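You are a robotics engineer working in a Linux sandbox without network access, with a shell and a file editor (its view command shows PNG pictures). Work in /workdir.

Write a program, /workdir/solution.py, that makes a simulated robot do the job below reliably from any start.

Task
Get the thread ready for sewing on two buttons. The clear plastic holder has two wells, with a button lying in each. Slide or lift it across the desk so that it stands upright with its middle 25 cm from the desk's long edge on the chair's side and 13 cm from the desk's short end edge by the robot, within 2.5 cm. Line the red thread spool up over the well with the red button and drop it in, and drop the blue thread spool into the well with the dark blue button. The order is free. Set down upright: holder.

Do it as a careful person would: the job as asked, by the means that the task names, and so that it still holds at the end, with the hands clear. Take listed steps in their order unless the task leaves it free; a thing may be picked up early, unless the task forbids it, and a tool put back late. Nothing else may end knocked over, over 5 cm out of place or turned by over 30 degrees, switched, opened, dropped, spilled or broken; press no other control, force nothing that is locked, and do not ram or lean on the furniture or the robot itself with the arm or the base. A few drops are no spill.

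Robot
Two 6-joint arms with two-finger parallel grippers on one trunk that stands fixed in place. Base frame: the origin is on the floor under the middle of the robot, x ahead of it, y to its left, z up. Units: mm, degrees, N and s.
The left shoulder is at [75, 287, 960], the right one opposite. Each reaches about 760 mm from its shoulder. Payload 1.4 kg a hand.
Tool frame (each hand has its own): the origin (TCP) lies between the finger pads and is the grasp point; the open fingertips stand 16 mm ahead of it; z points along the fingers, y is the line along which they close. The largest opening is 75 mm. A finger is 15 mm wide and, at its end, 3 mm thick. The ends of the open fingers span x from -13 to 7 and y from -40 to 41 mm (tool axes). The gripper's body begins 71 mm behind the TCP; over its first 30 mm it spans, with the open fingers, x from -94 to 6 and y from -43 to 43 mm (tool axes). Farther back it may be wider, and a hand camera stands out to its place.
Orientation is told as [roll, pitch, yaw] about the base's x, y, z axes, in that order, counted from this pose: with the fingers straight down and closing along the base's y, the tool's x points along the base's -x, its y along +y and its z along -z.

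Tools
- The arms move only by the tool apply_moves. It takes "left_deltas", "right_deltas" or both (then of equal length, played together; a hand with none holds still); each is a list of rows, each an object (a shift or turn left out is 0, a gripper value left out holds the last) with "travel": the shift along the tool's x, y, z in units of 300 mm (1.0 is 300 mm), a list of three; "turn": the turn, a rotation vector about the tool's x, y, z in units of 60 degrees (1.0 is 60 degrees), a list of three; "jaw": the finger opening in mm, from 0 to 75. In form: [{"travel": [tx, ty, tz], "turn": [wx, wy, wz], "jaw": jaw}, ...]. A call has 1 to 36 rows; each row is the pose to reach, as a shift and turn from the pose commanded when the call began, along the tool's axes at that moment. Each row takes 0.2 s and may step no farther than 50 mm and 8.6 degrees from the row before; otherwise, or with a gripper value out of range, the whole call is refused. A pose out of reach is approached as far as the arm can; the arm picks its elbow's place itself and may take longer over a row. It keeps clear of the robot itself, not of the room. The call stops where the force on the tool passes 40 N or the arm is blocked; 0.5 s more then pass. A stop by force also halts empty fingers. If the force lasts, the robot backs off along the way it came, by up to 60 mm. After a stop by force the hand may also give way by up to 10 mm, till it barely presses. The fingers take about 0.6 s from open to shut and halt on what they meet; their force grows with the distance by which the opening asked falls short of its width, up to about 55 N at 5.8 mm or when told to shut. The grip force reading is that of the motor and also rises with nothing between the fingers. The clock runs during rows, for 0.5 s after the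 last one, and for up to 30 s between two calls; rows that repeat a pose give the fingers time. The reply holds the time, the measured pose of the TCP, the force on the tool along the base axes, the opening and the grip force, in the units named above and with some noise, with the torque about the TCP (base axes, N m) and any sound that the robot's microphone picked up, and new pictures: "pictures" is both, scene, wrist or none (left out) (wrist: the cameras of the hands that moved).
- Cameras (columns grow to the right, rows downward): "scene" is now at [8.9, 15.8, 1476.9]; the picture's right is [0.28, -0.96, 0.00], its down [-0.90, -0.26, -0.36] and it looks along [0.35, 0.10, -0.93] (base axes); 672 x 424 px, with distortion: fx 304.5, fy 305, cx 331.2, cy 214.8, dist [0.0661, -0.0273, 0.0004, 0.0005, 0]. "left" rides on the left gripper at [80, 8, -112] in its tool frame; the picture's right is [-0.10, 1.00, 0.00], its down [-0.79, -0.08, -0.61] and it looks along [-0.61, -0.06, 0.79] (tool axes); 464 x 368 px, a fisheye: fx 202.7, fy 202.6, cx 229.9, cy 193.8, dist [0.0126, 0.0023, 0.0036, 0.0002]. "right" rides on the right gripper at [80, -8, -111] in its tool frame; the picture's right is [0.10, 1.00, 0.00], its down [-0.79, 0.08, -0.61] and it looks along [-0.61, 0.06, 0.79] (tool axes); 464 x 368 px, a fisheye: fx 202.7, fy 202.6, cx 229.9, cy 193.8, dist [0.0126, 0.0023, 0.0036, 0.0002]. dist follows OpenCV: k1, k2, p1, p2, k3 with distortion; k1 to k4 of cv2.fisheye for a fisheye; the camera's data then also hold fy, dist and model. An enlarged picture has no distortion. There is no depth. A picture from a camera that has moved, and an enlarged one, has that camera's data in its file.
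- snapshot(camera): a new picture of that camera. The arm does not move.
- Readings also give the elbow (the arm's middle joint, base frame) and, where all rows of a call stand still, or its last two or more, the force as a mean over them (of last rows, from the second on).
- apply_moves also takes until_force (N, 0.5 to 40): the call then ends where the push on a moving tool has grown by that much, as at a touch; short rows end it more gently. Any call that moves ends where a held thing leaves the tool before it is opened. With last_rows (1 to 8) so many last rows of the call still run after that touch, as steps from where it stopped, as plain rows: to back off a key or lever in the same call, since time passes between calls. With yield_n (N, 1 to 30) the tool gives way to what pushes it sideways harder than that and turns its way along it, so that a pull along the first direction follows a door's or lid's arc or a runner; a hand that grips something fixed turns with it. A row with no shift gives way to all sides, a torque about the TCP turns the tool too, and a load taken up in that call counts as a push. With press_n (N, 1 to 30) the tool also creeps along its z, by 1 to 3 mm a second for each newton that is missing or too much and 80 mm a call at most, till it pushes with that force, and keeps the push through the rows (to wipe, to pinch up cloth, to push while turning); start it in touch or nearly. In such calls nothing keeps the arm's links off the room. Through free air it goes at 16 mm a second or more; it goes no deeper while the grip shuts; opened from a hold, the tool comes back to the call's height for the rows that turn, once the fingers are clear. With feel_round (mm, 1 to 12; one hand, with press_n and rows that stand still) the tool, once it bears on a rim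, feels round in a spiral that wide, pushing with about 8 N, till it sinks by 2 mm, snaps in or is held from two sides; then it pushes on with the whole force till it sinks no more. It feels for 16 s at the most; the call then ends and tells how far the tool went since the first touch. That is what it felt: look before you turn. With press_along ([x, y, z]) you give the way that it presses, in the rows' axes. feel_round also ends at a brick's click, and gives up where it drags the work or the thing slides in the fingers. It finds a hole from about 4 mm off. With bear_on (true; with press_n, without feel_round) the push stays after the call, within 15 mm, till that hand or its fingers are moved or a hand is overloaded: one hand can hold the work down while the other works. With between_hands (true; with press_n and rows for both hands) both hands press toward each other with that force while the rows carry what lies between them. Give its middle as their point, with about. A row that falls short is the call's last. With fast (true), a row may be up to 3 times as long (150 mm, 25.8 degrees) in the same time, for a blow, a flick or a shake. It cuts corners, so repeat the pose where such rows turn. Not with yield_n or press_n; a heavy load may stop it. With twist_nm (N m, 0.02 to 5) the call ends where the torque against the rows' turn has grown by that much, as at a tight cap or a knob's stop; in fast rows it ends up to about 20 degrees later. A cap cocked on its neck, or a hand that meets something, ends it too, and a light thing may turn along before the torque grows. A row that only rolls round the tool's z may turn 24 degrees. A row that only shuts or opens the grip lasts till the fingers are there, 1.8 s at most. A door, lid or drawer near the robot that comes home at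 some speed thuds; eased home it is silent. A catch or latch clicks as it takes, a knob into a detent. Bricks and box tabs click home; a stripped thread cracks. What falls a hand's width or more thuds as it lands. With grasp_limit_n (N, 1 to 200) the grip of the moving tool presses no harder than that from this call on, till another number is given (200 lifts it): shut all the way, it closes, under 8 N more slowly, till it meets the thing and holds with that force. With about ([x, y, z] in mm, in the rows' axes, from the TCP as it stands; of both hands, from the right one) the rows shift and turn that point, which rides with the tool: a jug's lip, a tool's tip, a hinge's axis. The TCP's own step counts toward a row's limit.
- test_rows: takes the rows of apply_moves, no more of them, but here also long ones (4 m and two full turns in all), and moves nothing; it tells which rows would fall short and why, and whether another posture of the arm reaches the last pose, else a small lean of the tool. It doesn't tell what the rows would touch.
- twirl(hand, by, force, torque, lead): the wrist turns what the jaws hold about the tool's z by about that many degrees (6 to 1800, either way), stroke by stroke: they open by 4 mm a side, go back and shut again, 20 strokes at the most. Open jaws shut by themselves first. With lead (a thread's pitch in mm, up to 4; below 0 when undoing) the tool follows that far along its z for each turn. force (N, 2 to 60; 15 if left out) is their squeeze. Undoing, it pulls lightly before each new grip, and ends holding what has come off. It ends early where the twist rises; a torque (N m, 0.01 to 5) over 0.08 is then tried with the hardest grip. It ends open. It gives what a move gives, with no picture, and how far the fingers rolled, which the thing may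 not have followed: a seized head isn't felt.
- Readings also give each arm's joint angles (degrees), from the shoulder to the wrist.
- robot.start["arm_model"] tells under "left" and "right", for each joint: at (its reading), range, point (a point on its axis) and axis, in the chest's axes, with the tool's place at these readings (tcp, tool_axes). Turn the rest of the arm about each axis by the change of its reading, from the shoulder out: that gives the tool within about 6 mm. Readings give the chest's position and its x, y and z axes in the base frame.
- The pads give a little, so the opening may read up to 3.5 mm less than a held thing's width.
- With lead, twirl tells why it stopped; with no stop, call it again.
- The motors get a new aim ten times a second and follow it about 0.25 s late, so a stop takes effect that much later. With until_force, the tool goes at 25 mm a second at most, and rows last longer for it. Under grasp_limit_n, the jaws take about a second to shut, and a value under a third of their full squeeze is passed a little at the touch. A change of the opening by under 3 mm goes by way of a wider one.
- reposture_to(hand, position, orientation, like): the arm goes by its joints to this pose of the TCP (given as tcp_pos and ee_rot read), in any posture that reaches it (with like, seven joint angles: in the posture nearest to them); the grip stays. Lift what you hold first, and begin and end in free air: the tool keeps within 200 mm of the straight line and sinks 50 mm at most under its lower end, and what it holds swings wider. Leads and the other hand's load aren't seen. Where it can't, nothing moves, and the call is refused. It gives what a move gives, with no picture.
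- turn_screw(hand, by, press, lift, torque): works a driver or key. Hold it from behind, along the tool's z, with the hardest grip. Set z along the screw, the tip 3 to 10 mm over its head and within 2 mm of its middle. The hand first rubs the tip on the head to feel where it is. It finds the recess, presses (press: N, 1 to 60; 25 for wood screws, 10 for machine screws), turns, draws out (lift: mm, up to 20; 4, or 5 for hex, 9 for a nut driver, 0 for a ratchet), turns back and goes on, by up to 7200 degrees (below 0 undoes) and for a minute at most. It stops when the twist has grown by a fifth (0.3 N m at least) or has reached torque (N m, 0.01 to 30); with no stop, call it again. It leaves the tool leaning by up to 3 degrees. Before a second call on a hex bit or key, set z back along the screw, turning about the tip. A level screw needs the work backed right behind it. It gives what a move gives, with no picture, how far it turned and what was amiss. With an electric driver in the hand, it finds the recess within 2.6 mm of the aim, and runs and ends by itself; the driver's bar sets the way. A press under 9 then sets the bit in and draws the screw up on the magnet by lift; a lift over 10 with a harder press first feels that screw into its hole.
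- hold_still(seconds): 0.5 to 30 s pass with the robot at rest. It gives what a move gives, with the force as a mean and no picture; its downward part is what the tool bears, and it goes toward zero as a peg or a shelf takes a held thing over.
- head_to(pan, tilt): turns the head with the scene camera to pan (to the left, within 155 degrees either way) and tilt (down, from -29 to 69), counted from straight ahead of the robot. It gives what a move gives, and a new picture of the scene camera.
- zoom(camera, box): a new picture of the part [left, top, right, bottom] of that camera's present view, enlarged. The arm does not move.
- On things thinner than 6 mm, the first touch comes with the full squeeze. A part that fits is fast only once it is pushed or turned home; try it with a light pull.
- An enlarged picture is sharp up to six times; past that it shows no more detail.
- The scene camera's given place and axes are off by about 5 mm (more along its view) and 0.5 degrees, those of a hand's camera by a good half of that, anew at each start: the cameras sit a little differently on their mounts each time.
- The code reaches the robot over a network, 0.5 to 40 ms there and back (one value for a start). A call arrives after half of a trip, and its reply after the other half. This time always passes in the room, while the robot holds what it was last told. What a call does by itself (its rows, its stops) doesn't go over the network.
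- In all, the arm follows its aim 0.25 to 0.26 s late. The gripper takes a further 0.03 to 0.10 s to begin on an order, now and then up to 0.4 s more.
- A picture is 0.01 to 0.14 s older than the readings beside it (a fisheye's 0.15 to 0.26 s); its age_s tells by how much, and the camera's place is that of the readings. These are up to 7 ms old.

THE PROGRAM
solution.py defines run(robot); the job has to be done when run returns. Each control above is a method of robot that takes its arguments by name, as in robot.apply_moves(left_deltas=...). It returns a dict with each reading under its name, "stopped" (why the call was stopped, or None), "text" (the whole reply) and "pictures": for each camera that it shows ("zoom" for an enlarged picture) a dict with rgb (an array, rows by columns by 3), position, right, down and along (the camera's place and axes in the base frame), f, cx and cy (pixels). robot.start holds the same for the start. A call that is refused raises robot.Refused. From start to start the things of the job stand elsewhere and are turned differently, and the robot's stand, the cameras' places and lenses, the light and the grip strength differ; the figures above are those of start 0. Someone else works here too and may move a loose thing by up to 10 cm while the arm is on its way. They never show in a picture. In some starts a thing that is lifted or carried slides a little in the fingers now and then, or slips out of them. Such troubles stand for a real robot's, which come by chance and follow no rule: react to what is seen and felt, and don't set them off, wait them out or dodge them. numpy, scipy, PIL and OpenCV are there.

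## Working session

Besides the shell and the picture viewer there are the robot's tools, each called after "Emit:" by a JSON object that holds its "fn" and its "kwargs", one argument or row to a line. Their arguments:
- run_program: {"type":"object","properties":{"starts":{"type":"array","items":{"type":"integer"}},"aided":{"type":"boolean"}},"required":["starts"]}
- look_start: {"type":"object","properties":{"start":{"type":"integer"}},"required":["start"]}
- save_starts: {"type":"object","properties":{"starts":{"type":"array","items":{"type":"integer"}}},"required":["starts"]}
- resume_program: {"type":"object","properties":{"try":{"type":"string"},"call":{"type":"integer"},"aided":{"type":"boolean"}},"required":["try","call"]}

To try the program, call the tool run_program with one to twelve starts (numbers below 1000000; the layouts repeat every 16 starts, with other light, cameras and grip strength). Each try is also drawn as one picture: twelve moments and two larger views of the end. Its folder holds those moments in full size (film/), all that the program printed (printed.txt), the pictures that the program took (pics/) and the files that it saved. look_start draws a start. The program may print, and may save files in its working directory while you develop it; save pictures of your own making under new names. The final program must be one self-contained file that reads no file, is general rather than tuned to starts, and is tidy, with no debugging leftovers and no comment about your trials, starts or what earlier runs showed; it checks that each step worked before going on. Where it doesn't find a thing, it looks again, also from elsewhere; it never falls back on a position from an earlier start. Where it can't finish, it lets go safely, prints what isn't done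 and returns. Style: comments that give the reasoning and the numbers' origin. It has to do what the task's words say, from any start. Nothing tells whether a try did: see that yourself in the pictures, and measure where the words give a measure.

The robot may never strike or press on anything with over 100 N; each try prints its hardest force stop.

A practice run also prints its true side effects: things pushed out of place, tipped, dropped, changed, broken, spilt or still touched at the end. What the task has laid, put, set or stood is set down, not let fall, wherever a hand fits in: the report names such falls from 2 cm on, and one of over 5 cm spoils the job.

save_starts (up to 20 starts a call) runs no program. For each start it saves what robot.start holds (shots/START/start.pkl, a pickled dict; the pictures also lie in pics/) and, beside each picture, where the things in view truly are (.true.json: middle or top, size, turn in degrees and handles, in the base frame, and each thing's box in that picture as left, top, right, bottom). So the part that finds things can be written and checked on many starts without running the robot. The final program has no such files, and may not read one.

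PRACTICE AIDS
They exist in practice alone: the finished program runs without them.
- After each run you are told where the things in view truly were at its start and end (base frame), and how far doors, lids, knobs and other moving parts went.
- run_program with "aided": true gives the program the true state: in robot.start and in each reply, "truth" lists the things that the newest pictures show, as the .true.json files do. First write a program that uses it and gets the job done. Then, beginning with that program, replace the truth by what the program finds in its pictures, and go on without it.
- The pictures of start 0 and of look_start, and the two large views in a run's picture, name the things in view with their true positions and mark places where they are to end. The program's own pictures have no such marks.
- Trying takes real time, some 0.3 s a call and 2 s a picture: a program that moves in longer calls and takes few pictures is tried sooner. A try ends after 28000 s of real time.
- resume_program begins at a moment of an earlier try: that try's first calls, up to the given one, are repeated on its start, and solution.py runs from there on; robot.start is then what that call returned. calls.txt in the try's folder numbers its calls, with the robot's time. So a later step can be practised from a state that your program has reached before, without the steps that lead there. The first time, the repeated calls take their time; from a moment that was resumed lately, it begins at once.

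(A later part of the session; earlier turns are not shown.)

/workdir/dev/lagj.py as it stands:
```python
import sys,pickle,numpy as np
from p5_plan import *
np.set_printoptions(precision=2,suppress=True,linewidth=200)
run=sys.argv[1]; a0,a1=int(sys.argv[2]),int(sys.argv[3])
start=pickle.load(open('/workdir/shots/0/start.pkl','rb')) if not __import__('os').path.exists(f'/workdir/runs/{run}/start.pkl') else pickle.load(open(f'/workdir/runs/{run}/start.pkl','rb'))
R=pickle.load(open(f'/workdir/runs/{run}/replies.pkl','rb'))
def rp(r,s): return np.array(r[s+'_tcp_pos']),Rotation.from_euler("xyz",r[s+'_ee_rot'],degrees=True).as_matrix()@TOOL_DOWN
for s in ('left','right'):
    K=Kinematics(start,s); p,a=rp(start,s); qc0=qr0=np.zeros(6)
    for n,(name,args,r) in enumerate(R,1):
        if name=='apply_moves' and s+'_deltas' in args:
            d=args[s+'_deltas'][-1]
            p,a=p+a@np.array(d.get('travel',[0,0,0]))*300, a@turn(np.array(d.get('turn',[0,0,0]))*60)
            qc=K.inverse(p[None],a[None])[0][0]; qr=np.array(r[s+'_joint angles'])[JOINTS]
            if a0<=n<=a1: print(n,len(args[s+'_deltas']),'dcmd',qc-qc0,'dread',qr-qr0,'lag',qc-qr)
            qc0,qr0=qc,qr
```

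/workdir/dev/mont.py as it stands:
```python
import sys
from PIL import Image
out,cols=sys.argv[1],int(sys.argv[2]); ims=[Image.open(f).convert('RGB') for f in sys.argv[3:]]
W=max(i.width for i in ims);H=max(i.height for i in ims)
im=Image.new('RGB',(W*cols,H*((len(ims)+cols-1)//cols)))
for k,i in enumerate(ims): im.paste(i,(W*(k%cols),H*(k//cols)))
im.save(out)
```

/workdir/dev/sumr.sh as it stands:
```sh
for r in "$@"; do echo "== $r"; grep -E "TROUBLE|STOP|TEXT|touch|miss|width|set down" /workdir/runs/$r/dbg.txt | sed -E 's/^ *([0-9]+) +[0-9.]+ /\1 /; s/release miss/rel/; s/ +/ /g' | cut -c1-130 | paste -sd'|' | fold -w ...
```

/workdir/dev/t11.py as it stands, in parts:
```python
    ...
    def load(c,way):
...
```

```bash
cd /workdir/dev && for r in 1 2 5 9 10 11 14 21; do echo "== $r"; grep -E "INJECT|TROUBLE|STOP|TEXT|survey" ../runs/016_start$r/dbg.txt | sed -E 's/^ *([0-9]+) +[0-9.]+ /\1 /; s/survey desk.*loaded/S/; s/clutter.*//; s/ +/ /g; s/spools//' | cut -c1-110 | paste -sd'|' ; done; python3 mont.py /tmp/m.png 1 $(ls ../runs/016_start21/d*_survey.jpg | tail -1)
```

```text
== 1
0 INJECT drop|6 S {}  [[red [180.4 245.7] 69.59] [blue [308.5 245.1] 68.73]] |39 S {}  [[red [180.7 245.7] 69.27] [blue [308.9 245.3] 68.95]] |56 INJECT dropped at [431.2 145.2 905.7]|56 TROUBLE slip|62 S {}  [[red [193.7 197.8] st] [blue [308.9 245.3] 69.36]] |92 S {'red': -1}  [[blue [308.9 245.3] 68.91]] |123 S {'red': -1, 'blue': 1}  [] 
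== 2
0 INJECT stand|6 S {}  [[red [181.9 248.4] 68.74] [blue [311.5 248.5] 67.37]] |35 S {}  [[red [181.9 248.4] 68.88] [blue [311.5 248.5] 67.79]] |35 INJECT moved [75.7 45.9 13. ]|39 S {}  [[red [181.9 248.4] 68.80] [blue [311.5 248.5] 67.58]] |70 S {'red': -1}  [[blue [311.5 248.4] 67.18]] |102 S {'red': -1}  [[blue [191.7 250.7] 68.59]] |109 TROUBLE the left hand doesn't get where it is sent|114 S {'red': -1}  [[blue [191.8 250.8] 68.75]] |149 S {'red': -1, 'blue': 1}  [] 
== 5
0 INJECT holder2|6 S {}  [[red [178.9 253.5] 69.10] [blue [310.4 253.1] 68.67]] |42 S {}  [[red [178.8 253.5] 69.27] [blue [310.3 253. ] 68.85]] |67 INJECT moved [18.6 46.3 0. ]|69 TROUBLE something isn't where it was|75 S {}  [[red [178.8 253.5] 69.21] [blue [310.3 253.1] 68.91]] |104 S {}  [[red [178.8 253.5] 69.26] [blue [310.3 252.9] 68.60]] |135 S {'red': -1}  [[blue [310.3 253. ] 68.89]] |166 S {'red': -1, 'blue': 1}  [] 
== 9
0 INJECT near|6 S {}  [[red [183.5 250.4] 68.72] [blue [313.2 249.5] 67.86]] |33 S {}  [[red [183.5 250.3] 68.83] [blue [313.2 249.5] 67.60]] |33 INJECT moved [-109.7 -121. 0. ]|37 S {}  [[red [183.5 250.4] 68.85] [blue [313.2 249.6] 67.96]] |68 S {'red': -1}  [[blue [313.2 249.5] 67.64]] |101 S {'red': -1, 'blue': 1}  [] 
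== 10
0 INJECT holder3|6 S {}  [[red [183.1 250. ] 68.86] [blue [313.7 250.1] 69.20]] |36 S {}  [[red [183.1 250.2] 69.18] [blue [313.6 250.1] 68.93]] |66 S {'red': -1}  [[blue [313.5 250.1] 68.75]] |91 INJECT moved [ 53.8 -69.8 0. ]|91 INJECT no alarms|117 TROUBLE the blue spool doesn't line up with its well|124 S {'red': -1}  [[blue [351.5 296.9] 74.93]] |143 S {'red': -1, 'blue': 1}  [] |171 S {'red': -1, 'blue': 1}  [] 
== 11
0 INJECT drop|6 S {}  [[red [180.5 245.8] 69.29] [blue [308.9 245.7] 66.41]] |35 S {}  [[red [180.5 245.9] 69.48] [blue [308.8 245.8] 67.94]] |54 TEXT [heard: thud]|55 INJECT dropped at [470.7 111. 884.9]|55 TROUBLE slip|62 S {}  [[red [172.9 271.2] 61.69] [blue [308.8 245.8] 66.82]] |99 S {'red': -1}  [[blue [308.7 245.9] 67.11]] |133 S {'red': -1, 'blue': 1}  [] 
== 14
0 INJECT red|6 S {}  [[red [181.8 248. ] 68.76] [blue [311.3 248.2] 67.93]] |38 S {}  [[red [181.8 248. ] 68.79] [blue [311.3 248.1] 68.64]] |63 INJECT moved [ 20.7 -44.4 0. ]|65 TROUBLE the hand's camera doesn't show the thing where it was|71 S {}  [[red [228.4 231. ] 54.55] [blue [311.3 248.2] 68.09]] |103 S {'red': -1}  [[blue [311.4 248.1] 68.83]] |132 S {'red': -1, 'blue': 1}  [] 
== 21
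0 INJECT drop|6 S {}  [[red [177.5 251.5] 69.13] [blue [308.6 251.5] 68.27]] |40 S {}  [[red [177.4 251.6] 69.58] [blue [308.6 251.5] 67.99]] |69 S {'red': -1}  [[blue [308.5 251.6] 68.10]] |86 INJECT dropped at [474.5 14.6 941.8]|86 TROUBLE slip|92 S {'red': -1, 'blue': -1}  [] 
```

```bash
cd /workdir/dev && f(){ echo == $1; awk -v a=$2 -v b=$3 '$1>=a && $1<=b' ../runs/$1/dbg.txt | grep -vE "blob|mount" | sed -E 's/ y-?[0-9.]+ t[0-9]+//g; s/ +/ /g' | cut -c1-150; }; f 016_start10 104 119; f 016_start2 102 109;  python3 lagj.py 016_start2 103 109 | cut -c1-160; python3 mont.py /tmp/m.png 3 $(ls ../runs/016_start10/d1[01]*_fix.jpg | tail -3)
```

```text
== 016_start10
104 187.8 load [ 1.9 -0.6 2. 0.5 -0.4] 31/34 [ 1.5 -0.6 13. ] 67.88
104 187.8 grasp l c1.1 h30 t68 r0 slack19 open44 [447.2 13.7 858.4]
105 190.3 TRUTH case h[474, -31, 787] thread[449, -10, 771] thread[549, 83, 877]
105 190.3 travel left [ 56.2 35.8 86.8 39.6 158.2 73.2] lean 8 spare 8.68
106 195.5 TRUTH case h[474, -31, 787] thread[449, -10, 771] thread[446, 12, 916]
107 195.5 load [-0. -0.1 -0.8 -0.1 0.6] 21/32 [ 1.5 -0.8 12.3] 67.81
107 195.5 fix l [-6.5 1.4 3.6] [ 12.3 7. -13. ] tgt [ 1.1 1.1 -0.3 0. ] D0/11 H45/66 B0/13
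108 200.1 TRUTH case h[474, -31, 787] thread[449, -10, 771] thread[448, 21, 888]
109 201.7 TRUTH case h[474, -31, 787] thread[449, -10, 771] thread[454, 19, 894]
110 201.7 load [-0. -0.2 -0.5 -0.1 0.4] 22/33 [ 1.5 -1. 11.8] 67.70
110 201.7 fix l [-5.1 0.1 3.7] [ 9.9 6.8 -14.1] tgt [3.8 0.3 0.2 0. ] D0/7 H45/68 B0/17
111 205.7 TRUTH case h[474, -31, 787] thread[449, -10, 771] thread[457, 21, 890]
112 207.5 TRUTH case h[474, -31, 787] thread[449, -10, 771] thread[457, 21, 882]
113 209.0 TRUTH case h[474, -31, 787] thread[449, -10, 771] thread[458, 21, 873]
114 210.6 TRUTH case h[474, -31, 787] thread[449, -10, 771] thread[459, 21, 869]
115 212.2 TRUTH case h[474, -31, 787] thread[449, -10, 771] thread[460, 21, 869]
116 213.7 TRUTH case h[474, -31, 787] thread[449, -10, 771] thread[459, 21, 869]
116 213.7 touch left height 3.56
117 213.7 load [ 0. -0. -0. 0.5 -0. ] 23/32 [ 1.5 -1. 11.8] 68.19
117 213.7 fix l [-4.6 -0. 3.6] [ 8.8 7.1 -3. ] tgt [ 2.7 -0.8 0.7 0. ] D0/8 H49/64 B0/20
117 213.7 release miss [ 3.1 0.5 -14.9] 0.76 True
117 213.7 TROUBLE the blue spool doesn't line up with its well
118 218.0 TRUTH case h[474, -31, 787] thread[449, -10, 771] thread[459, 22, 892]
118 218.0 travel left [11.9 66.6 46.3 60.4 68.1 86.8] lean 12 spare 0.00
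119 223.6 TRUTH case h[474, -31, 787] thread[449, -10, 771] thread[564, 88, 808]
== 016_start2
102 237.2 holder search [494.8 43.7 735. ] -46.64 0.78
102 237.2 in holder red 716 0.25
102 237.2 in holder blue 249 1.00
102 237.2 survey desk [226.9 131.7] -45.32 holder [[250.9 128.6] -46.64] red side -1 buttons [blue] loaded {'red': -1} spools [[blue [191.7 250.7] 68.
102 237.2 grasp l c2.2 h69 t-24 r-4 slack17 open48 [540.9 175.6 758.5]
102 237.2 travel left [ 3. 61.6 41.6 78.6 64.5 69.4] lean 0 spare 0.00
109 254.9 TROUBLE the left hand doesn't get where it is sent
109 254.9 travel left [-25. 0. 90. 72. 90. -25.] lean 0 spare 0.00
103 17 dcmd [ 27.99  61.56 -48.39   6.59 -25.47  94.45] dread [ 27.7  60.5 -47.    2.8 -24.9  94.1] lag [ 0.2   0.48 -1.29  3.7  -0.33  0.27]
104 6 dcmd [ 0.06  0.73 -0.26  0.26 -0.2   0.19] dread [ 0.1  0.7 -1.3 -0.3 -0.3  0.1] lag [ 0.15  0.51 -0.25  4.26 -0.23  0.36]
105 5 dcmd [ 0.07 -1.16  0.43  3.96  0.25  0.15] dread [ 0.1  0.  -0.9  0.3  0.   0.1] lag [ 0.12 -0.66  1.08  7.92  0.01  0.41]
106 6 dcmd [-0.14 -0.16  1.06  2.04 -0.09  0.05] dread [ 0.  -0.1  2.1  0.7  0.   0.4] lag [-0.02 -0.71  0.04  9.26 -0.07  0.05]
107 5 dcmd [-0.04  0.8  -1.43 -0.   -0.01 -0.64] dread [-0.1 -0.4 -1.  -0.6  0.  -0.5] lag [ 0.04  0.49 -0.39  9.86 -0.08 -0.09]
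108 6 dcmd [ 0.06  0.44 -0.26 -0.    0.06  0.39] dread [ 0.1  0.8 -0.9 -0.2  0.   0. ] lag [ 0.    0.12  0.24 10.06 -0.02  0.3 ]
109 7 dcmd [-0.03 -1.15  0.64  0.    0.01  0.09] dread [0.  0.1 0.5 0.4 0.  0.3] lag [-0.03 -1.13  0.39  9.66 -0.    0.09]
```

View /tmp/m.png

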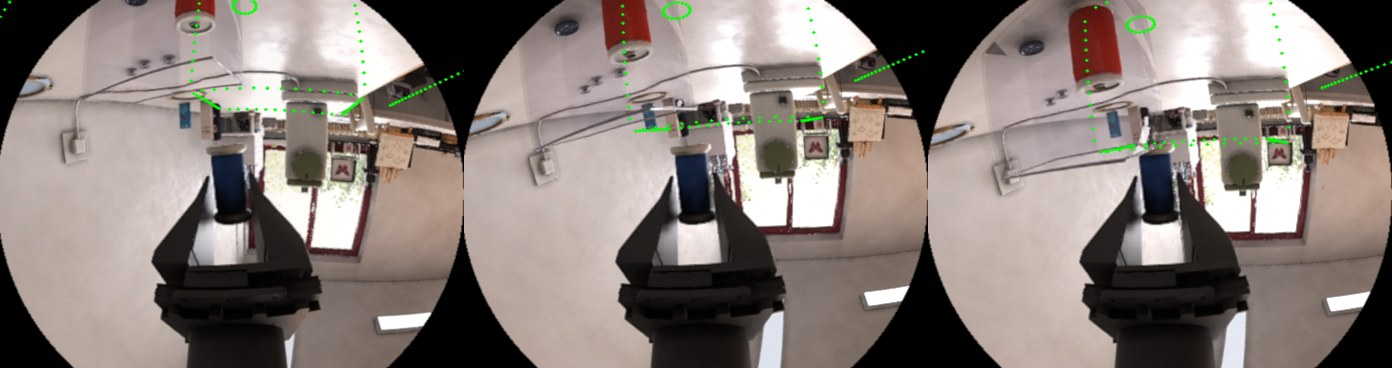

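```bash
cd /workdir/dev && python3 - <<'E'
import pickle,glob,re,numpy as np
R=pickle.load(open('/workdir/runs/016_start10/replies.pkl','rb'))
for n in (117,118,119,120,121):
    name,a,r=R[n-1]; print(n,name,r.get('time'),r.get('left_width'),r.get('left_grip_force'),r.get('left_tcp_pos'),r.get('stopped'),[l for l in r['text'].split('\n') if not re.match(r'(left|right|time|chest|head)',l)][:2])
rows={}
for f in sorted(glob.glob('/workdir/runs/01[3-6]_*/dbg.txt')):
    L=open(f).read().split('\n')
    for i,l in enumerate(L):
        if ' fix ' in l and i and ' load ' in L[i-1]:
            k=sum(' load ' in x for x in L[max(0,i-30):i] ) 
            g=lambda c:[(int(a),int(b)) for a,b in re.findall(c+r'(\d+)/(\d+)',l)]
            rows.setdefault(f.split('/')[3],[]).append(' '.join('%s%d/%d'%(c,a,b) for c in 'DHB' for a,b in g(c)))
H=[];B=[];Dd=[]
for k,v in rows.items():
    if k=='016_start10': continue
    for s in v:
        H+= [int(a)/max(1,int(b)) for a,b in re.findall(r'H(\d+)/(\d+)',s)]
        b=[(int(a),int(b)) for a,b in re.findall(r'B(\d+)/(\d+)',s)]; B.append((sum(x[0] for x in b),sum(x[1] for x in b)))
        Dd+=[(int(a),int(b)) for a,b in re.findall(r'D(\d+)/(\d+)',s)]
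B=np.array(B);Dd=np.array(Dd)
print(len(H),'H pct',np.percentile(H,[0,2,10,50]).round(2)); print('B shown pct',np.percentile(B[:,1],[0,10,25,50]),'weak',[tuple(map(int,b)) for b in B if b[1]>=6 and b[0]<0.45*b[1]])
print('D shown',np.percentile(Dd[:,1],[0,10,25,50]),'weak',[tuple(map(int,b)) for b in Dd if b[1]>=6 and b[0]<0.4*b[1]])
for k in list(rows)[:5]: print(k,' | '.join(rows[k]))
E
```

```text
117 snapshot None None None None None ['taken']
118 apply_moves 218.0 29.3 35.7 [443.6, 8.2, 901.3] None []
119 apply_moves 223.6 29.3 35.0 [560.8, 88.3, 818.8] None []
120 head_to 224.6 29.3 35.6 [560.9, 88.4, 818.8] None []
121 zoom None None None None None ['2.65 times; it has an f, cx and cy of its own']
159 H pct [0.65 0.81 0.84 0.93]
B shown pct [ 0.  0. 12. 20.] weak [(0, 9), (5, 20)]
D shown [ 0.   6.8 10.  15. ] weak []
013_start1 D17/17 H61/61 B0/0 B11/13 | D14/17 H69/74 B20/20 B20/20 | D18/18 H67/78 B18/20 B15/20 | D14/14 H56/58 B0/0 | D13/15 H70/70 B17/20 | D15/15 H75/78 B10/20
013_start3 D16/18 H66/67 B11/11 B16/20 | D16/18 H71/75 B20/20 B17/20 | D18/18 H66/77 B20/20 B15/20 | D9/9 H60/60 B0/0 | D10/10 H56/68 B20/20 | D11/11 H62/71 B16/20
013_start4 D13/16 H62/63 B0/0 B11/11 | D18/18 H62/76 B20/20 B20/20 | D17/19 H69/77 B20/20 B20/20 | D15/15 H51/61 B3/3 | D13/15 H62/70 B17/20 | D16/16 H66/77 B16/20
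013_start5 D16/17 H55/61 B0/0 B20/20 | D14/17 H69/72 B20/20 B20/20 | D12/18 H68/77 B20/20 B20/20 | D5/6 H54/57 B0/0 | D8/8 H64/66 B11/11 | D9/9 H61/66 B16/20
013_start8 D18/18 H64/68 B15/15 B16/20 | D17/17 H64/73 B20/20 B20/20 | D18/18 H65/78 B20/20 B18/20 | D8/9 H61/62 B8/8 | D10/10 H53/68 B18/20 | D10/10 H58/71 B20/20
```

```bash
cd /workdir/dev; ls; wc -l p*.py; cat build.py; cat p6_arm.py
```

```text
INJECT
__pycache__
build.py
dbg.py
ed.py
inject.py
kin.py
lagfit.py
lagj.py
lagm.py
lib0.py
mock.py
mont.py
old
ov.py
p1_base.py
p2_view.py
p3_things.py
p4_fit.py
p5_plan.py
p6_arm.py
p7_job.py
plot.py
sumr.sh
t1.py
t10.py
t11.py
t2.py
t3.py
t4.py
t5.py
t6.py
t7.py
t8.py
t9.py
viz.py
   57 p1_base.py
   91 p2_view.py
  200 p3_things.py
  194 p4_fit.py
  373 p5_plan.py
  349 p6_arm.py
  463 p7_job.py
   13 plot.py
 1740 total
import sys,re,glob
final=len(sys.argv)>1
out=[]
for i,fn in enumerate(sorted(glob.glob('/workdir/dev/p[0-9]_*.py'))):
    s=open(fn).read()
    if '#--8<--\n' in s: s=s.split('#--8<--\n',1)[1]
    out.append(s.rstrip('\n'))
    if i==0 and not final: out.append("import sys; sys.path.insert(0,'/workdir/dev')\nfrom dbg import D")
s='\n\n\n'.join(out)+'\n'
if final: s=''.join(l for l in s.splitlines(True) if not l.rstrip().endswith('#DBG'))
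else: s+='''

_run=run
def run(robot):
    D.begin(robot)
    if __import__('os').path.exists('/workdir/dev/INJECT'): exec(open('/workdir/dev/inject.py').read(),globals()); inject(robot)
    try: _run(robot)
    finally: D.end(None)
'''
compile(s,'solution','exec'); open('/workdir/solution.py','w').write(s); print(len(s.splitlines()),'lines')
from p5_plan import *
from dbg import *
#--8<--
# ---------------------------------------------------------------- moving an arm
class Trouble(Exception):
    """A step didn't go as planned; the job goes on from a new look at the desk."""


class Link:
    """The robot's controls, with the latest readings kept."""

    def __init__(self, robot):
        self.robot, self.readings = robot, robot.start

    def call(self, name, **arguments):
        try:
            reply = getattr(self.robot, name)(**arguments)
        except self.robot.Refused as refusal:
            raise Trouble(f"{name} was refused: {refusal}") from refusal
        D.reply(name, arguments, reply)  #DBG
        if "left_tcp_pos" in reply:
            self.readings = reply
        return reply


FRICTION = np.array([0.1, 0.7, 0.3, 0.2, 0.2, 0.3])     # degrees by which each joint trails its aim, as a rule
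CLEARANCE = 25.0    # on long ways: 10 mm for the readings' error, 10 for the joints' lag, 5 to spare


class Arm:
    """There are three poses of a hand. The commanded one (aim) leads the read one by up to 15 mm
    of friction. The read one is up to 10 mm and 6 degrees off the true one; that error is measured
    with the hand's camera. The poses that go in and out of the methods here are true ones."""

    def __init__(self, link, side):
        self.link, self.side = link, side
        self.kinematics = Kinematics(link.robot.start, side)
        self.aim = self.read_pose()
        self.leads = np.array([-FRICTION, FRICTION])    # for a joint that turns back, and on; learnt as it goes
        self.error = np.zeros(6)    # turn (degrees) and shift (mm) from the read hand to the true one
        self.sighted = None         # the read pose at which that error was measured
        self.mount = None           # how far the camera sits from its stated place, in the tool frame
        self.hold = None            # the Hold on a spool, if there is one
        self.unlucky = []           # the hand's axes where a step has failed
        self.parked = None

    def reading(self, name):
        return self.link.readings[f"{self.side}_{name}"]

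    def joints(self, pose=None):
        place, axes = pose or self.read_pose()
        return self.kinematics.inverse(place[None], axes[None])[0][0]

    def read_pose(self):
        axes = Rotation.from_euler("xyz", self.reading("ee_rot"), degrees=True).as_matrix() @ TOOL_DOWN
        return np.array(self.reading("tcp_pos")), axes

    def pose(self, change=0.0):
        error = self.error + change
        place, axes = self.read_pose()
        return place + error[3:], turn(error[:3]) @ axes

    def doubt(self):
        """How far the error may have changed since it was measured; it changes with the posture."""
        share = 1.0
        if self.sighted is not None:
            place, axes = self.read_pose()
            way = np.linalg.norm(place - self.sighted[0]) + 3 * np.linalg.norm(turn_of(axes @ self.sighted[1].T))
            share = min(1.0, 0.15 + way / 300)
        return share * np.array([4.0, 4.0, 4.0, 10.0, 10.0, 8.0])

    def solve(self, places, axes):
        return self.kinematics.inverse(places - self.error[3:], turn(-self.error[:3]) @ axes)

    def reachable(self, places, axes):
        """Those of the places, in their order, that the hand reaches with these axes: with ease,
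        if there are such, for the last centimetre of reach takes 15 degrees of the elbow."""
        slack = self.solve(places, np.tile(axes, (len(places), 1, 1)))[1]
        return places[slack > np.clip(slack.max(initial=0) - 1, 1, 8)]

    def follow(self, places, axes, pace, jaw=None):
        """Lead the aim through these poses, easing in and out.
        At pace 1 a row is 40 mm or 7 degrees, four fifths of what is allowed."""
        places, turns = np.array([self.aim[0], *places]), Rotation.from_matrix([self.aim[1], *axes])
        steps = np.maximum(np.linalg.norm(np.diff(places, axis=0), axis=1) / 40,
                           np.degrees((turns[:-1].inv() * turns[1:]).magnitude()) / 7) / pace
        length = np.r_[0, np.cumsum(steps + 1e-6)]
        count = int(np.ceil(length[-1])) + (length[-1] > 1) * 2
        strides = np.minimum(np.minimum(np.arange(1, count + 1), np.arange(count, 0, -1)), 3.0)
        marks = np.minimum(np.cumsum(strides) / strides.sum() * length[-1], length[-1])
        places = np.array([np.interp(marks, length, c) for c in places.T]).T
        poses = list(zip(places, Slerp(length, turns)(marks).as_matrix()))
        self.parked = None
        while poses:
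            part, poses, (origin, frame) = poses[:35], poses[35:], self.aim
            rows = [{"travel": list(frame.T @ (place - origin) / 300), "turn": list(turn_of(frame.T @ turned) / 60),
                     **({} if jaw is None else {"jaw": jaw})} for place, turned in part]
            # One row more at rest, since the arm follows a quarter of a second late.
            reply = self.link.call("apply_moves", **{f"{self.side}_deltas": rows + rows[-1:]})
            cut_short = reply["stopped"] or (not poses and "out of reach" in reply["text"]
                                             and np.linalg.norm(part[-1][0] - self.read_pose()[0]) > 15)
            self.aim = self.read_pose() if cut_short else part[-1]
            D.moved(self)  #DBG
            if reply["stopped"]:
                raise Trouble(f"the {self.side} arm stopped: {reply['stopped']}")

    def move(self, place, axes, pace, insist=False, learn=True, jaw=None):
        """Go straight to a pose, each joint being aimed as far beyond it as it is known to trail.
        To insist is to keep any larger lead that a joint has gathered by sticking.
        Gives by how many mm the aim ends lower than friction explains."""
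        start, goal = self.joints(), self.solve(place[None], axes[None])[0][0]
        way, (back, on) = goal - start, self.leads
        usual = (on + back) / 2 + (on - back) / 2 * np.tanh(way / 0.3)
        lead = self.joints(self.aim) - start
        lead = np.where(insist & ((lead - usual) * way > 0), np.clip(lead, usual - 6, usual + 6), usual)
        self.follow(*self.kinematics.forward(np.array([start + lead, goal + lead]))[:2], pace, jaw)
        reached = self.joints()
        if learn:
            turned = np.array([reached - start < -1, reached - start > 1])
            self.leads += 0.25 * turned * np.clip(goal + lead - reached - self.leads, -1, 1)
        return self.kinematics.forward((reached + usual)[None])[0][0, 2] - self.aim[0][2]

    def settle(self, place, axes, tolerance, pace=0.4, jaw=None):
        """In free air: the soft joints stop some mm off; ask for the rest till the readings agree."""
        for attempt in range(6):
            now, axes_now = self.pose()
            if np.linalg.norm(place - now) < tolerance and np.linalg.norm(turn_of(axes @ axes_now.T)) < 1.8:
                return
            self.move(place, axes, pace, attempt > 0, jaw=jaw)
        if np.linalg.norm((place - self.pose()[0]) * [1, 1, 0.7]) > 12:
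            raise Trouble(f"the {self.side} hand doesn't get where it is sent")

    def lower(self, place, axes, back, stride, beyond=0.0):
        """Go down along -back to a pose, or so far beyond it, unless something bears the hand
        before that; tells whether it does. Friction hides a light touch from the force reading,
        but the hand then falls behind its aim. The arm gives about 2 mm a newton, and its joints
        stick by up to 7 mm at random: so much is a touch where one is due, twice that elsewhere."""
        for attempt in range(20):
            height = (self.pose()[0] - place) @ back
            if height + beyond < 1.5:
                break
            step = min(height + beyond, stride)
            push = self.move(place + (height - step) * back, axes, 0.2, attempt > 0, False)
            sunk = height - (self.pose()[0] - place) @ back
            D.pushes.append((D.n, height, step, sunk, push))  #DBG
            if sunk < 0.5 * step and push > (7 if height - sunk < 9 else 14):
                self.follow([self.aim[0] + (push - 2) * UP], [self.aim[1]], 0.2)
                D.log("touch", self.side, "height", height - sunk)  #DBG
                return True
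        return False

    def grip(self, opening, force=None):
        """Open or shut the fingers and give the opening that they reach."""
        options = {} if force is None else {"grasp_limit_n": force}
        self.link.call("apply_moves", **{f"{self.side}_deltas": [{"jaw": opening}] * 3}, **options)
        return self.reading("width")

    def outline(self):
        """Points on the fingers and on what they hold, in the tool frame."""
        points = finger_points(self.reading("width"))
        return points if self.hold is None else np.vstack([points, self.hold.spool.hull()])

    def rise(self, level):
        """Straight up, as far as the arm can, till fingers and load are over this level."""
        place, axes = self.pose()
        height = level - (place + self.outline() @ axes.T)[:, 2].min()
        places = self.reachable(place + np.outer(np.arange(height, 5, -10), UP), axes)
        if len(places):
            self.settle(places[0], axes, 7.0, 0.5)

    def travel(self, goal, world, pace, jaw=None):
        """Go to these joint angles, leaning the shoulder back on the way as far as it takes to
        clear things. Near the two ends, what room there is there has to do."""
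        t = np.linspace(0, 1, 61)[:, None]
        best = (-np.inf, None)
        for lean in (0, 4, 8, 12, 17, 23, 30, 40):
            q = self.joints() + t * (goal - self.joints())
            q[:, 1:2] -= lean * np.minimum(1, 4 * np.minimum(t, 1 - t))
            spare = 0.0 if world is None else self.room_to_spare(world, q)
            if spare > best[0] + 1:
                best = (spare, q)
            if spare > -2:
                break
        spare, q = best
        D.log("travel", self.side, goal, "lean", lean, "spare", spare)  #DBG
        if spare < -12:
            raise Trouble(f"there is no free way for the {self.side} arm")
        self.follow(*self.kinematics.forward(q[1:] + self.leads.mean(0))[:2], pace, jaw)
        if np.linalg.norm(self.aim[0] - self.read_pose()[0]) > 40:     # no friction: the robot has cut the aim short
            self.aim = self.read_pose()

    def room_to_spare(self, world, q):
        """The least room over what is wanted along a way. Fingers and load also stay over the
        height of the holder's rim, since someone may have moved the holder meanwhile."""
        places, axes, joints = self.kinematics.forward(q)
        places, axes = places + self.error[3:], turn(self.error[:3]) @ axes
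        points = placed(places, axes, self.outline())
        way = np.r_[0, np.cumsum(np.linalg.norm(np.diff(places, axis=0), axis=1))]
        spares = []
        for gaps in (np.minimum(world.gap(points).min(1), world.body_gap(places, axes, joints)),
                     points[..., 2].min(1) - RIM_Z + 10):
            wanted = np.minimum(CLEARANCE, np.minimum(gaps[0] + 0.15 * way, gaps[-1] + 0.15 * (way[-1] - way)))
            spares.append((gaps - wanted).min())
        return min(spares[0], max(spares[1], -11))

    def travel_to(self, place, axes, world, pace=0.9, jaw=None):
        self.rise(RIM_Z + CLEARANCE)
        if np.linalg.norm(turn_of(axes @ self.pose()[1].T)) > 45:
            self.error[:3] /= 2     # play in the wrist falls to the other side as the hand turns
        q, slack = self.solve(place[None], axes[None])
        if slack[0] < -6:
            raise Trouble(f"the place is out of the {self.side} arm's reach")
        self.travel(q[0], world, pace, jaw)

    def park(self, world, swing=25):
        """Hand up and drawn in at the robot's side, out of the head camera's view of the desk."""
        if self.parked != swing:
            self.rise(RIM_Z + CLEARANCE + 10)
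            self.travel(np.array([-swing, 0, 90, 72, 90, -swing], float), world, 0.9)
            self.parked = swing

    def look(self):
        """A picture of the hand's camera, with the camera placed in the tool frame."""
        view = View(self.link.call("snapshot", camera=self.side)["pictures"][self.side])
        place, axes = self.read_pose()
        view, fingers = view.shifted(axes.T, -axes.T @ place), Fingers(self.reading("width"))
        if self.mount is None and self.reading("width") > 25 and self.hold is None:
            shift, agree, shown = fit_edges(lambda x: [(view.shifted(np.eye(3), x), fingers)],
                                            np.zeros(3), [3, 3, 3], (9, 6, 4, 3))
            D.log("mount", shift, agree, shown)  #DBG
            self.mount = shift if agree[0] > 0.65 * shown[0] else None
        if self.mount is not None:
            view = view.shifted(np.eye(3), self.mount)
        view.hidden = fingers.cover(view)
        return view


class Hold:
    """A spool in the fingers, in the tool frame."""

    def __init__(self, grasp, taken, width):
        place, axes = grasp.arm.pose()
        self.grasp = Grasp(grasp.arm, grasp.cost, place, axes, grasp.back, grasp.opening)
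        self.taken, self.width = taken, width   # the spool as it lay on the desk, and the fingers' opening
        # Shutting has centred the spool and squared it to the pads.
        axis = axes.T @ taken.axis
        axis *= [0, 1, 0] if abs(axis[1]) > 0.7 else [1, 0, 1]
        self.spool = HeldSpool(taken.colour, axes.T @ (taken.centre - place) * [1, 0, 1], axis * np.sign(axis[2] + 1e-6))
        self.tries = 0      # how often it has been brought to its well again

    def lasts(self):
        return abs(self.grasp.arm.reading("width") - self.width) < 8

    def check(self, view):
        """Fit the spool anew, since it may slide and swing in the plane of the pads, and mask it."""
        def build(x):
            last = self.spool
            return [(view, HeldSpool(last.colour, last.centre + x[:3], turn([0, x[3], 0]) @ last.axis, 1 + x[4] / 100))]

        fits = [fit_edges(build, np.zeros(5), [2, 0.7, 2, 3, 2], (4, 3, 3))]
        if fits[0][1][0] < 0.8 * fits[0][2][0]:
            fits += [fit_edges(build, [*(slide * self.spool.axis), swing, 0], [8, 1, 8, 15, 2], (12, 8, 5, 3, 3))
                     for slide, swing in zip(*choices((0, 10, 20, -8), (0, -25, 25)))]
        # It takes a clearly better fit to believe in a slide: the holder's rim may pass for an end.
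        scores = [agree[0] - 0.6 * shown[0] - abs(x[3]) / 6 for x, agree, shown in fits]
        x, agree, shown = fits[np.argmax(scores) if max(scores) > scores[0] + 3.5 else 0]
        D.load(x, agree, shown, build(x))  #DBG
        if not self.lasts() or agree[0] < max(8, 0.4 * shown[0]):
            raise Trouble(f"the {self.spool.colour} spool doesn't show between the fingers as it should")
        self.spool = build(x)[0][1]
        outline = cv2.convexHull(np.round(view.project(self.spool.hull())).astype(np.int32))
        cv2.fillPoly(view.hidden, [outline], 1.0)


# ---------------------------------------------------------------- where the hand truly is
def rough_matches(view, things, targets):
    """Sets of (point, pixel) that may bring a guess of the camera's pose within the few pixels from
    which edges can be followed. An error of 6 degrees and 10 mm at 150 mm makes 35 px."""
    blobs = {colour: find_blobs(view, colour) for colour in COLOURS}
    own, others = [], []
    for thing in things:
        if isinstance(thing, (Spool, Button)) and view.inside(view.project(thing.centre), 0):
            low, high = (250, 1700) if isinstance(thing, Spool) else (40, 600)
            pixels = [blob.uv for blob in blobs[thing.colour]
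                      if low < blob.area(thing.centre) < high and sample(view.hidden, blob.uv) < 0.5]
            misses = [np.linalg.norm(uv - view.project(thing.centre)) for uv in pixels]
            if min(misses, default=99) < 50:
                (own if thing in targets else others).append((thing.centre, pixels[np.argmin(misses)]))
    sets = [own + others, own, others] if own and others else [own + others]
    holder = targets[0]
    if isinstance(holder, Holder):      # the best places for its outline, shifted across the line of sight
        middle = holder.point([0, 0, 0.75 * HOLDER_H])
        side = across(middle, view.position, view.axes[1])
        offsets = np.arange(-40, 41, 2.5) / view.px_per_mm(middle)
        shifts = np.stack(np.meshgrid(offsets, offsets), -1) @ [side, across(middle, view.position, side)]
        score = holder_score(view, holder, shifts.reshape(-1, 3)).reshape(shifts.shape[:2])
        peaks = score == ndimage.maximum_filter(score, 5)
        sets += [[(middle, view.project(middle + shift))] for shift in shifts[peaks][np.argsort(-score[peaks])[:4]]]
    return [matches for matches in sets if matches]


def locate_hand(arm, world, target, view):
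    """Fit the hand's pose so that desk edges, holder, buttons and spools lie where its camera
    shows them. The target of the next step may lie some mm off its known place and is fitted too.
    Gives the target as now seen, the view in the base frame, and whether a thing is amiss in it."""
    D.before(arm, world, target, view)  #DBG
    groups = [[world.desk], *[[spool] for spool in world.spools.values()]]
    groups += [[world.holder, *world.buttons.values()]] if world.holder else []
    things = [(k, thing) for k, group in enumerate(groups) for thing in group]
    own = next(i for i, (_, thing) in enumerate(things) if thing is target)
    group_of = np.array([k for k, _ in things])
    # Each group has a shift, a turn and a size. The head camera places things within about
    # 1.5 mm of each other.
    sigma = np.tile([1.5, 1.5, 1.5, 2.5], (len(groups), 1))
    sigma[group_of[own], :3] = 4, 4, 2.5
    sigma[0, :3] = 1.5, 1.5, 0.3
    sigma = np.r_[arm.doubt(), sigma.ravel()]

    def camera(x):
        place, axes = arm.pose(x[:6])
        return view.shifted(axes, place)

    def build(x):
        seen = camera(x)
        return [(seen, thing.moved(x[6 + 4 * k:10 + 4 * k])) for k, thing in things]

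    starts = []
    for matches in rough_matches(camera(np.zeros(6)), [thing for _, thing in things], groups[group_of[own]]):
        points, pixels = np.array([m[0] for m in matches]), np.array([m[1] for m in matches])
        starts.append(least_squares(lambda x: np.r_[(camera(x).project(points) - pixels).ravel() / 3, x / sigma[:6]],
                                    np.zeros(6), loss="soft_l1").x)
    starts.insert(1, np.zeros(6))
    best = (-np.inf,)
    for start in starts:
        x, agree, shown = fit_edges(build, np.r_[start, np.zeros(len(sigma) - 6)], sigma, (10, 7, 5, 3, 3))
        scores = agree / np.maximum(shown, 1) * np.minimum(agree, 30)
        score = scores.sum() + scores[own] - np.sum((x / sigma) ** 2) / 3
        best = max(best, (score, x, agree, shown), key=lambda fit: fit[0])
        if np.all(agree >= 0.7 * shown) and agree[own] > 0.8 * shown[own] and np.all(np.abs(x) < 2.5 * sigma):
            break
    _, x, agree, shown = best
    D.fix(arm, x, agree, shown, build(x), group_of[own])  #DBG
    error = arm.error + x[:6]
    if agree[own] < max(14, 0.55 * shown[own]) or np.abs(error[:3]).max() > 12 or np.abs(error[3:]).max() > 40:
        raise Trouble("the hand's camera doesn't show the thing where it was")
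    seen, step = camera(x), x[6 + 4 * group_of[own]:][:3]
    arm.error, arm.sighted = error, arm.read_pose()
    agree, shown = np.bincount(group_of, agree)[1:], np.bincount(group_of, shown)[1:]
    return target.moved(step), seen, bool(np.any((shown > 22) & (agree < 0.25 * shown)))
```

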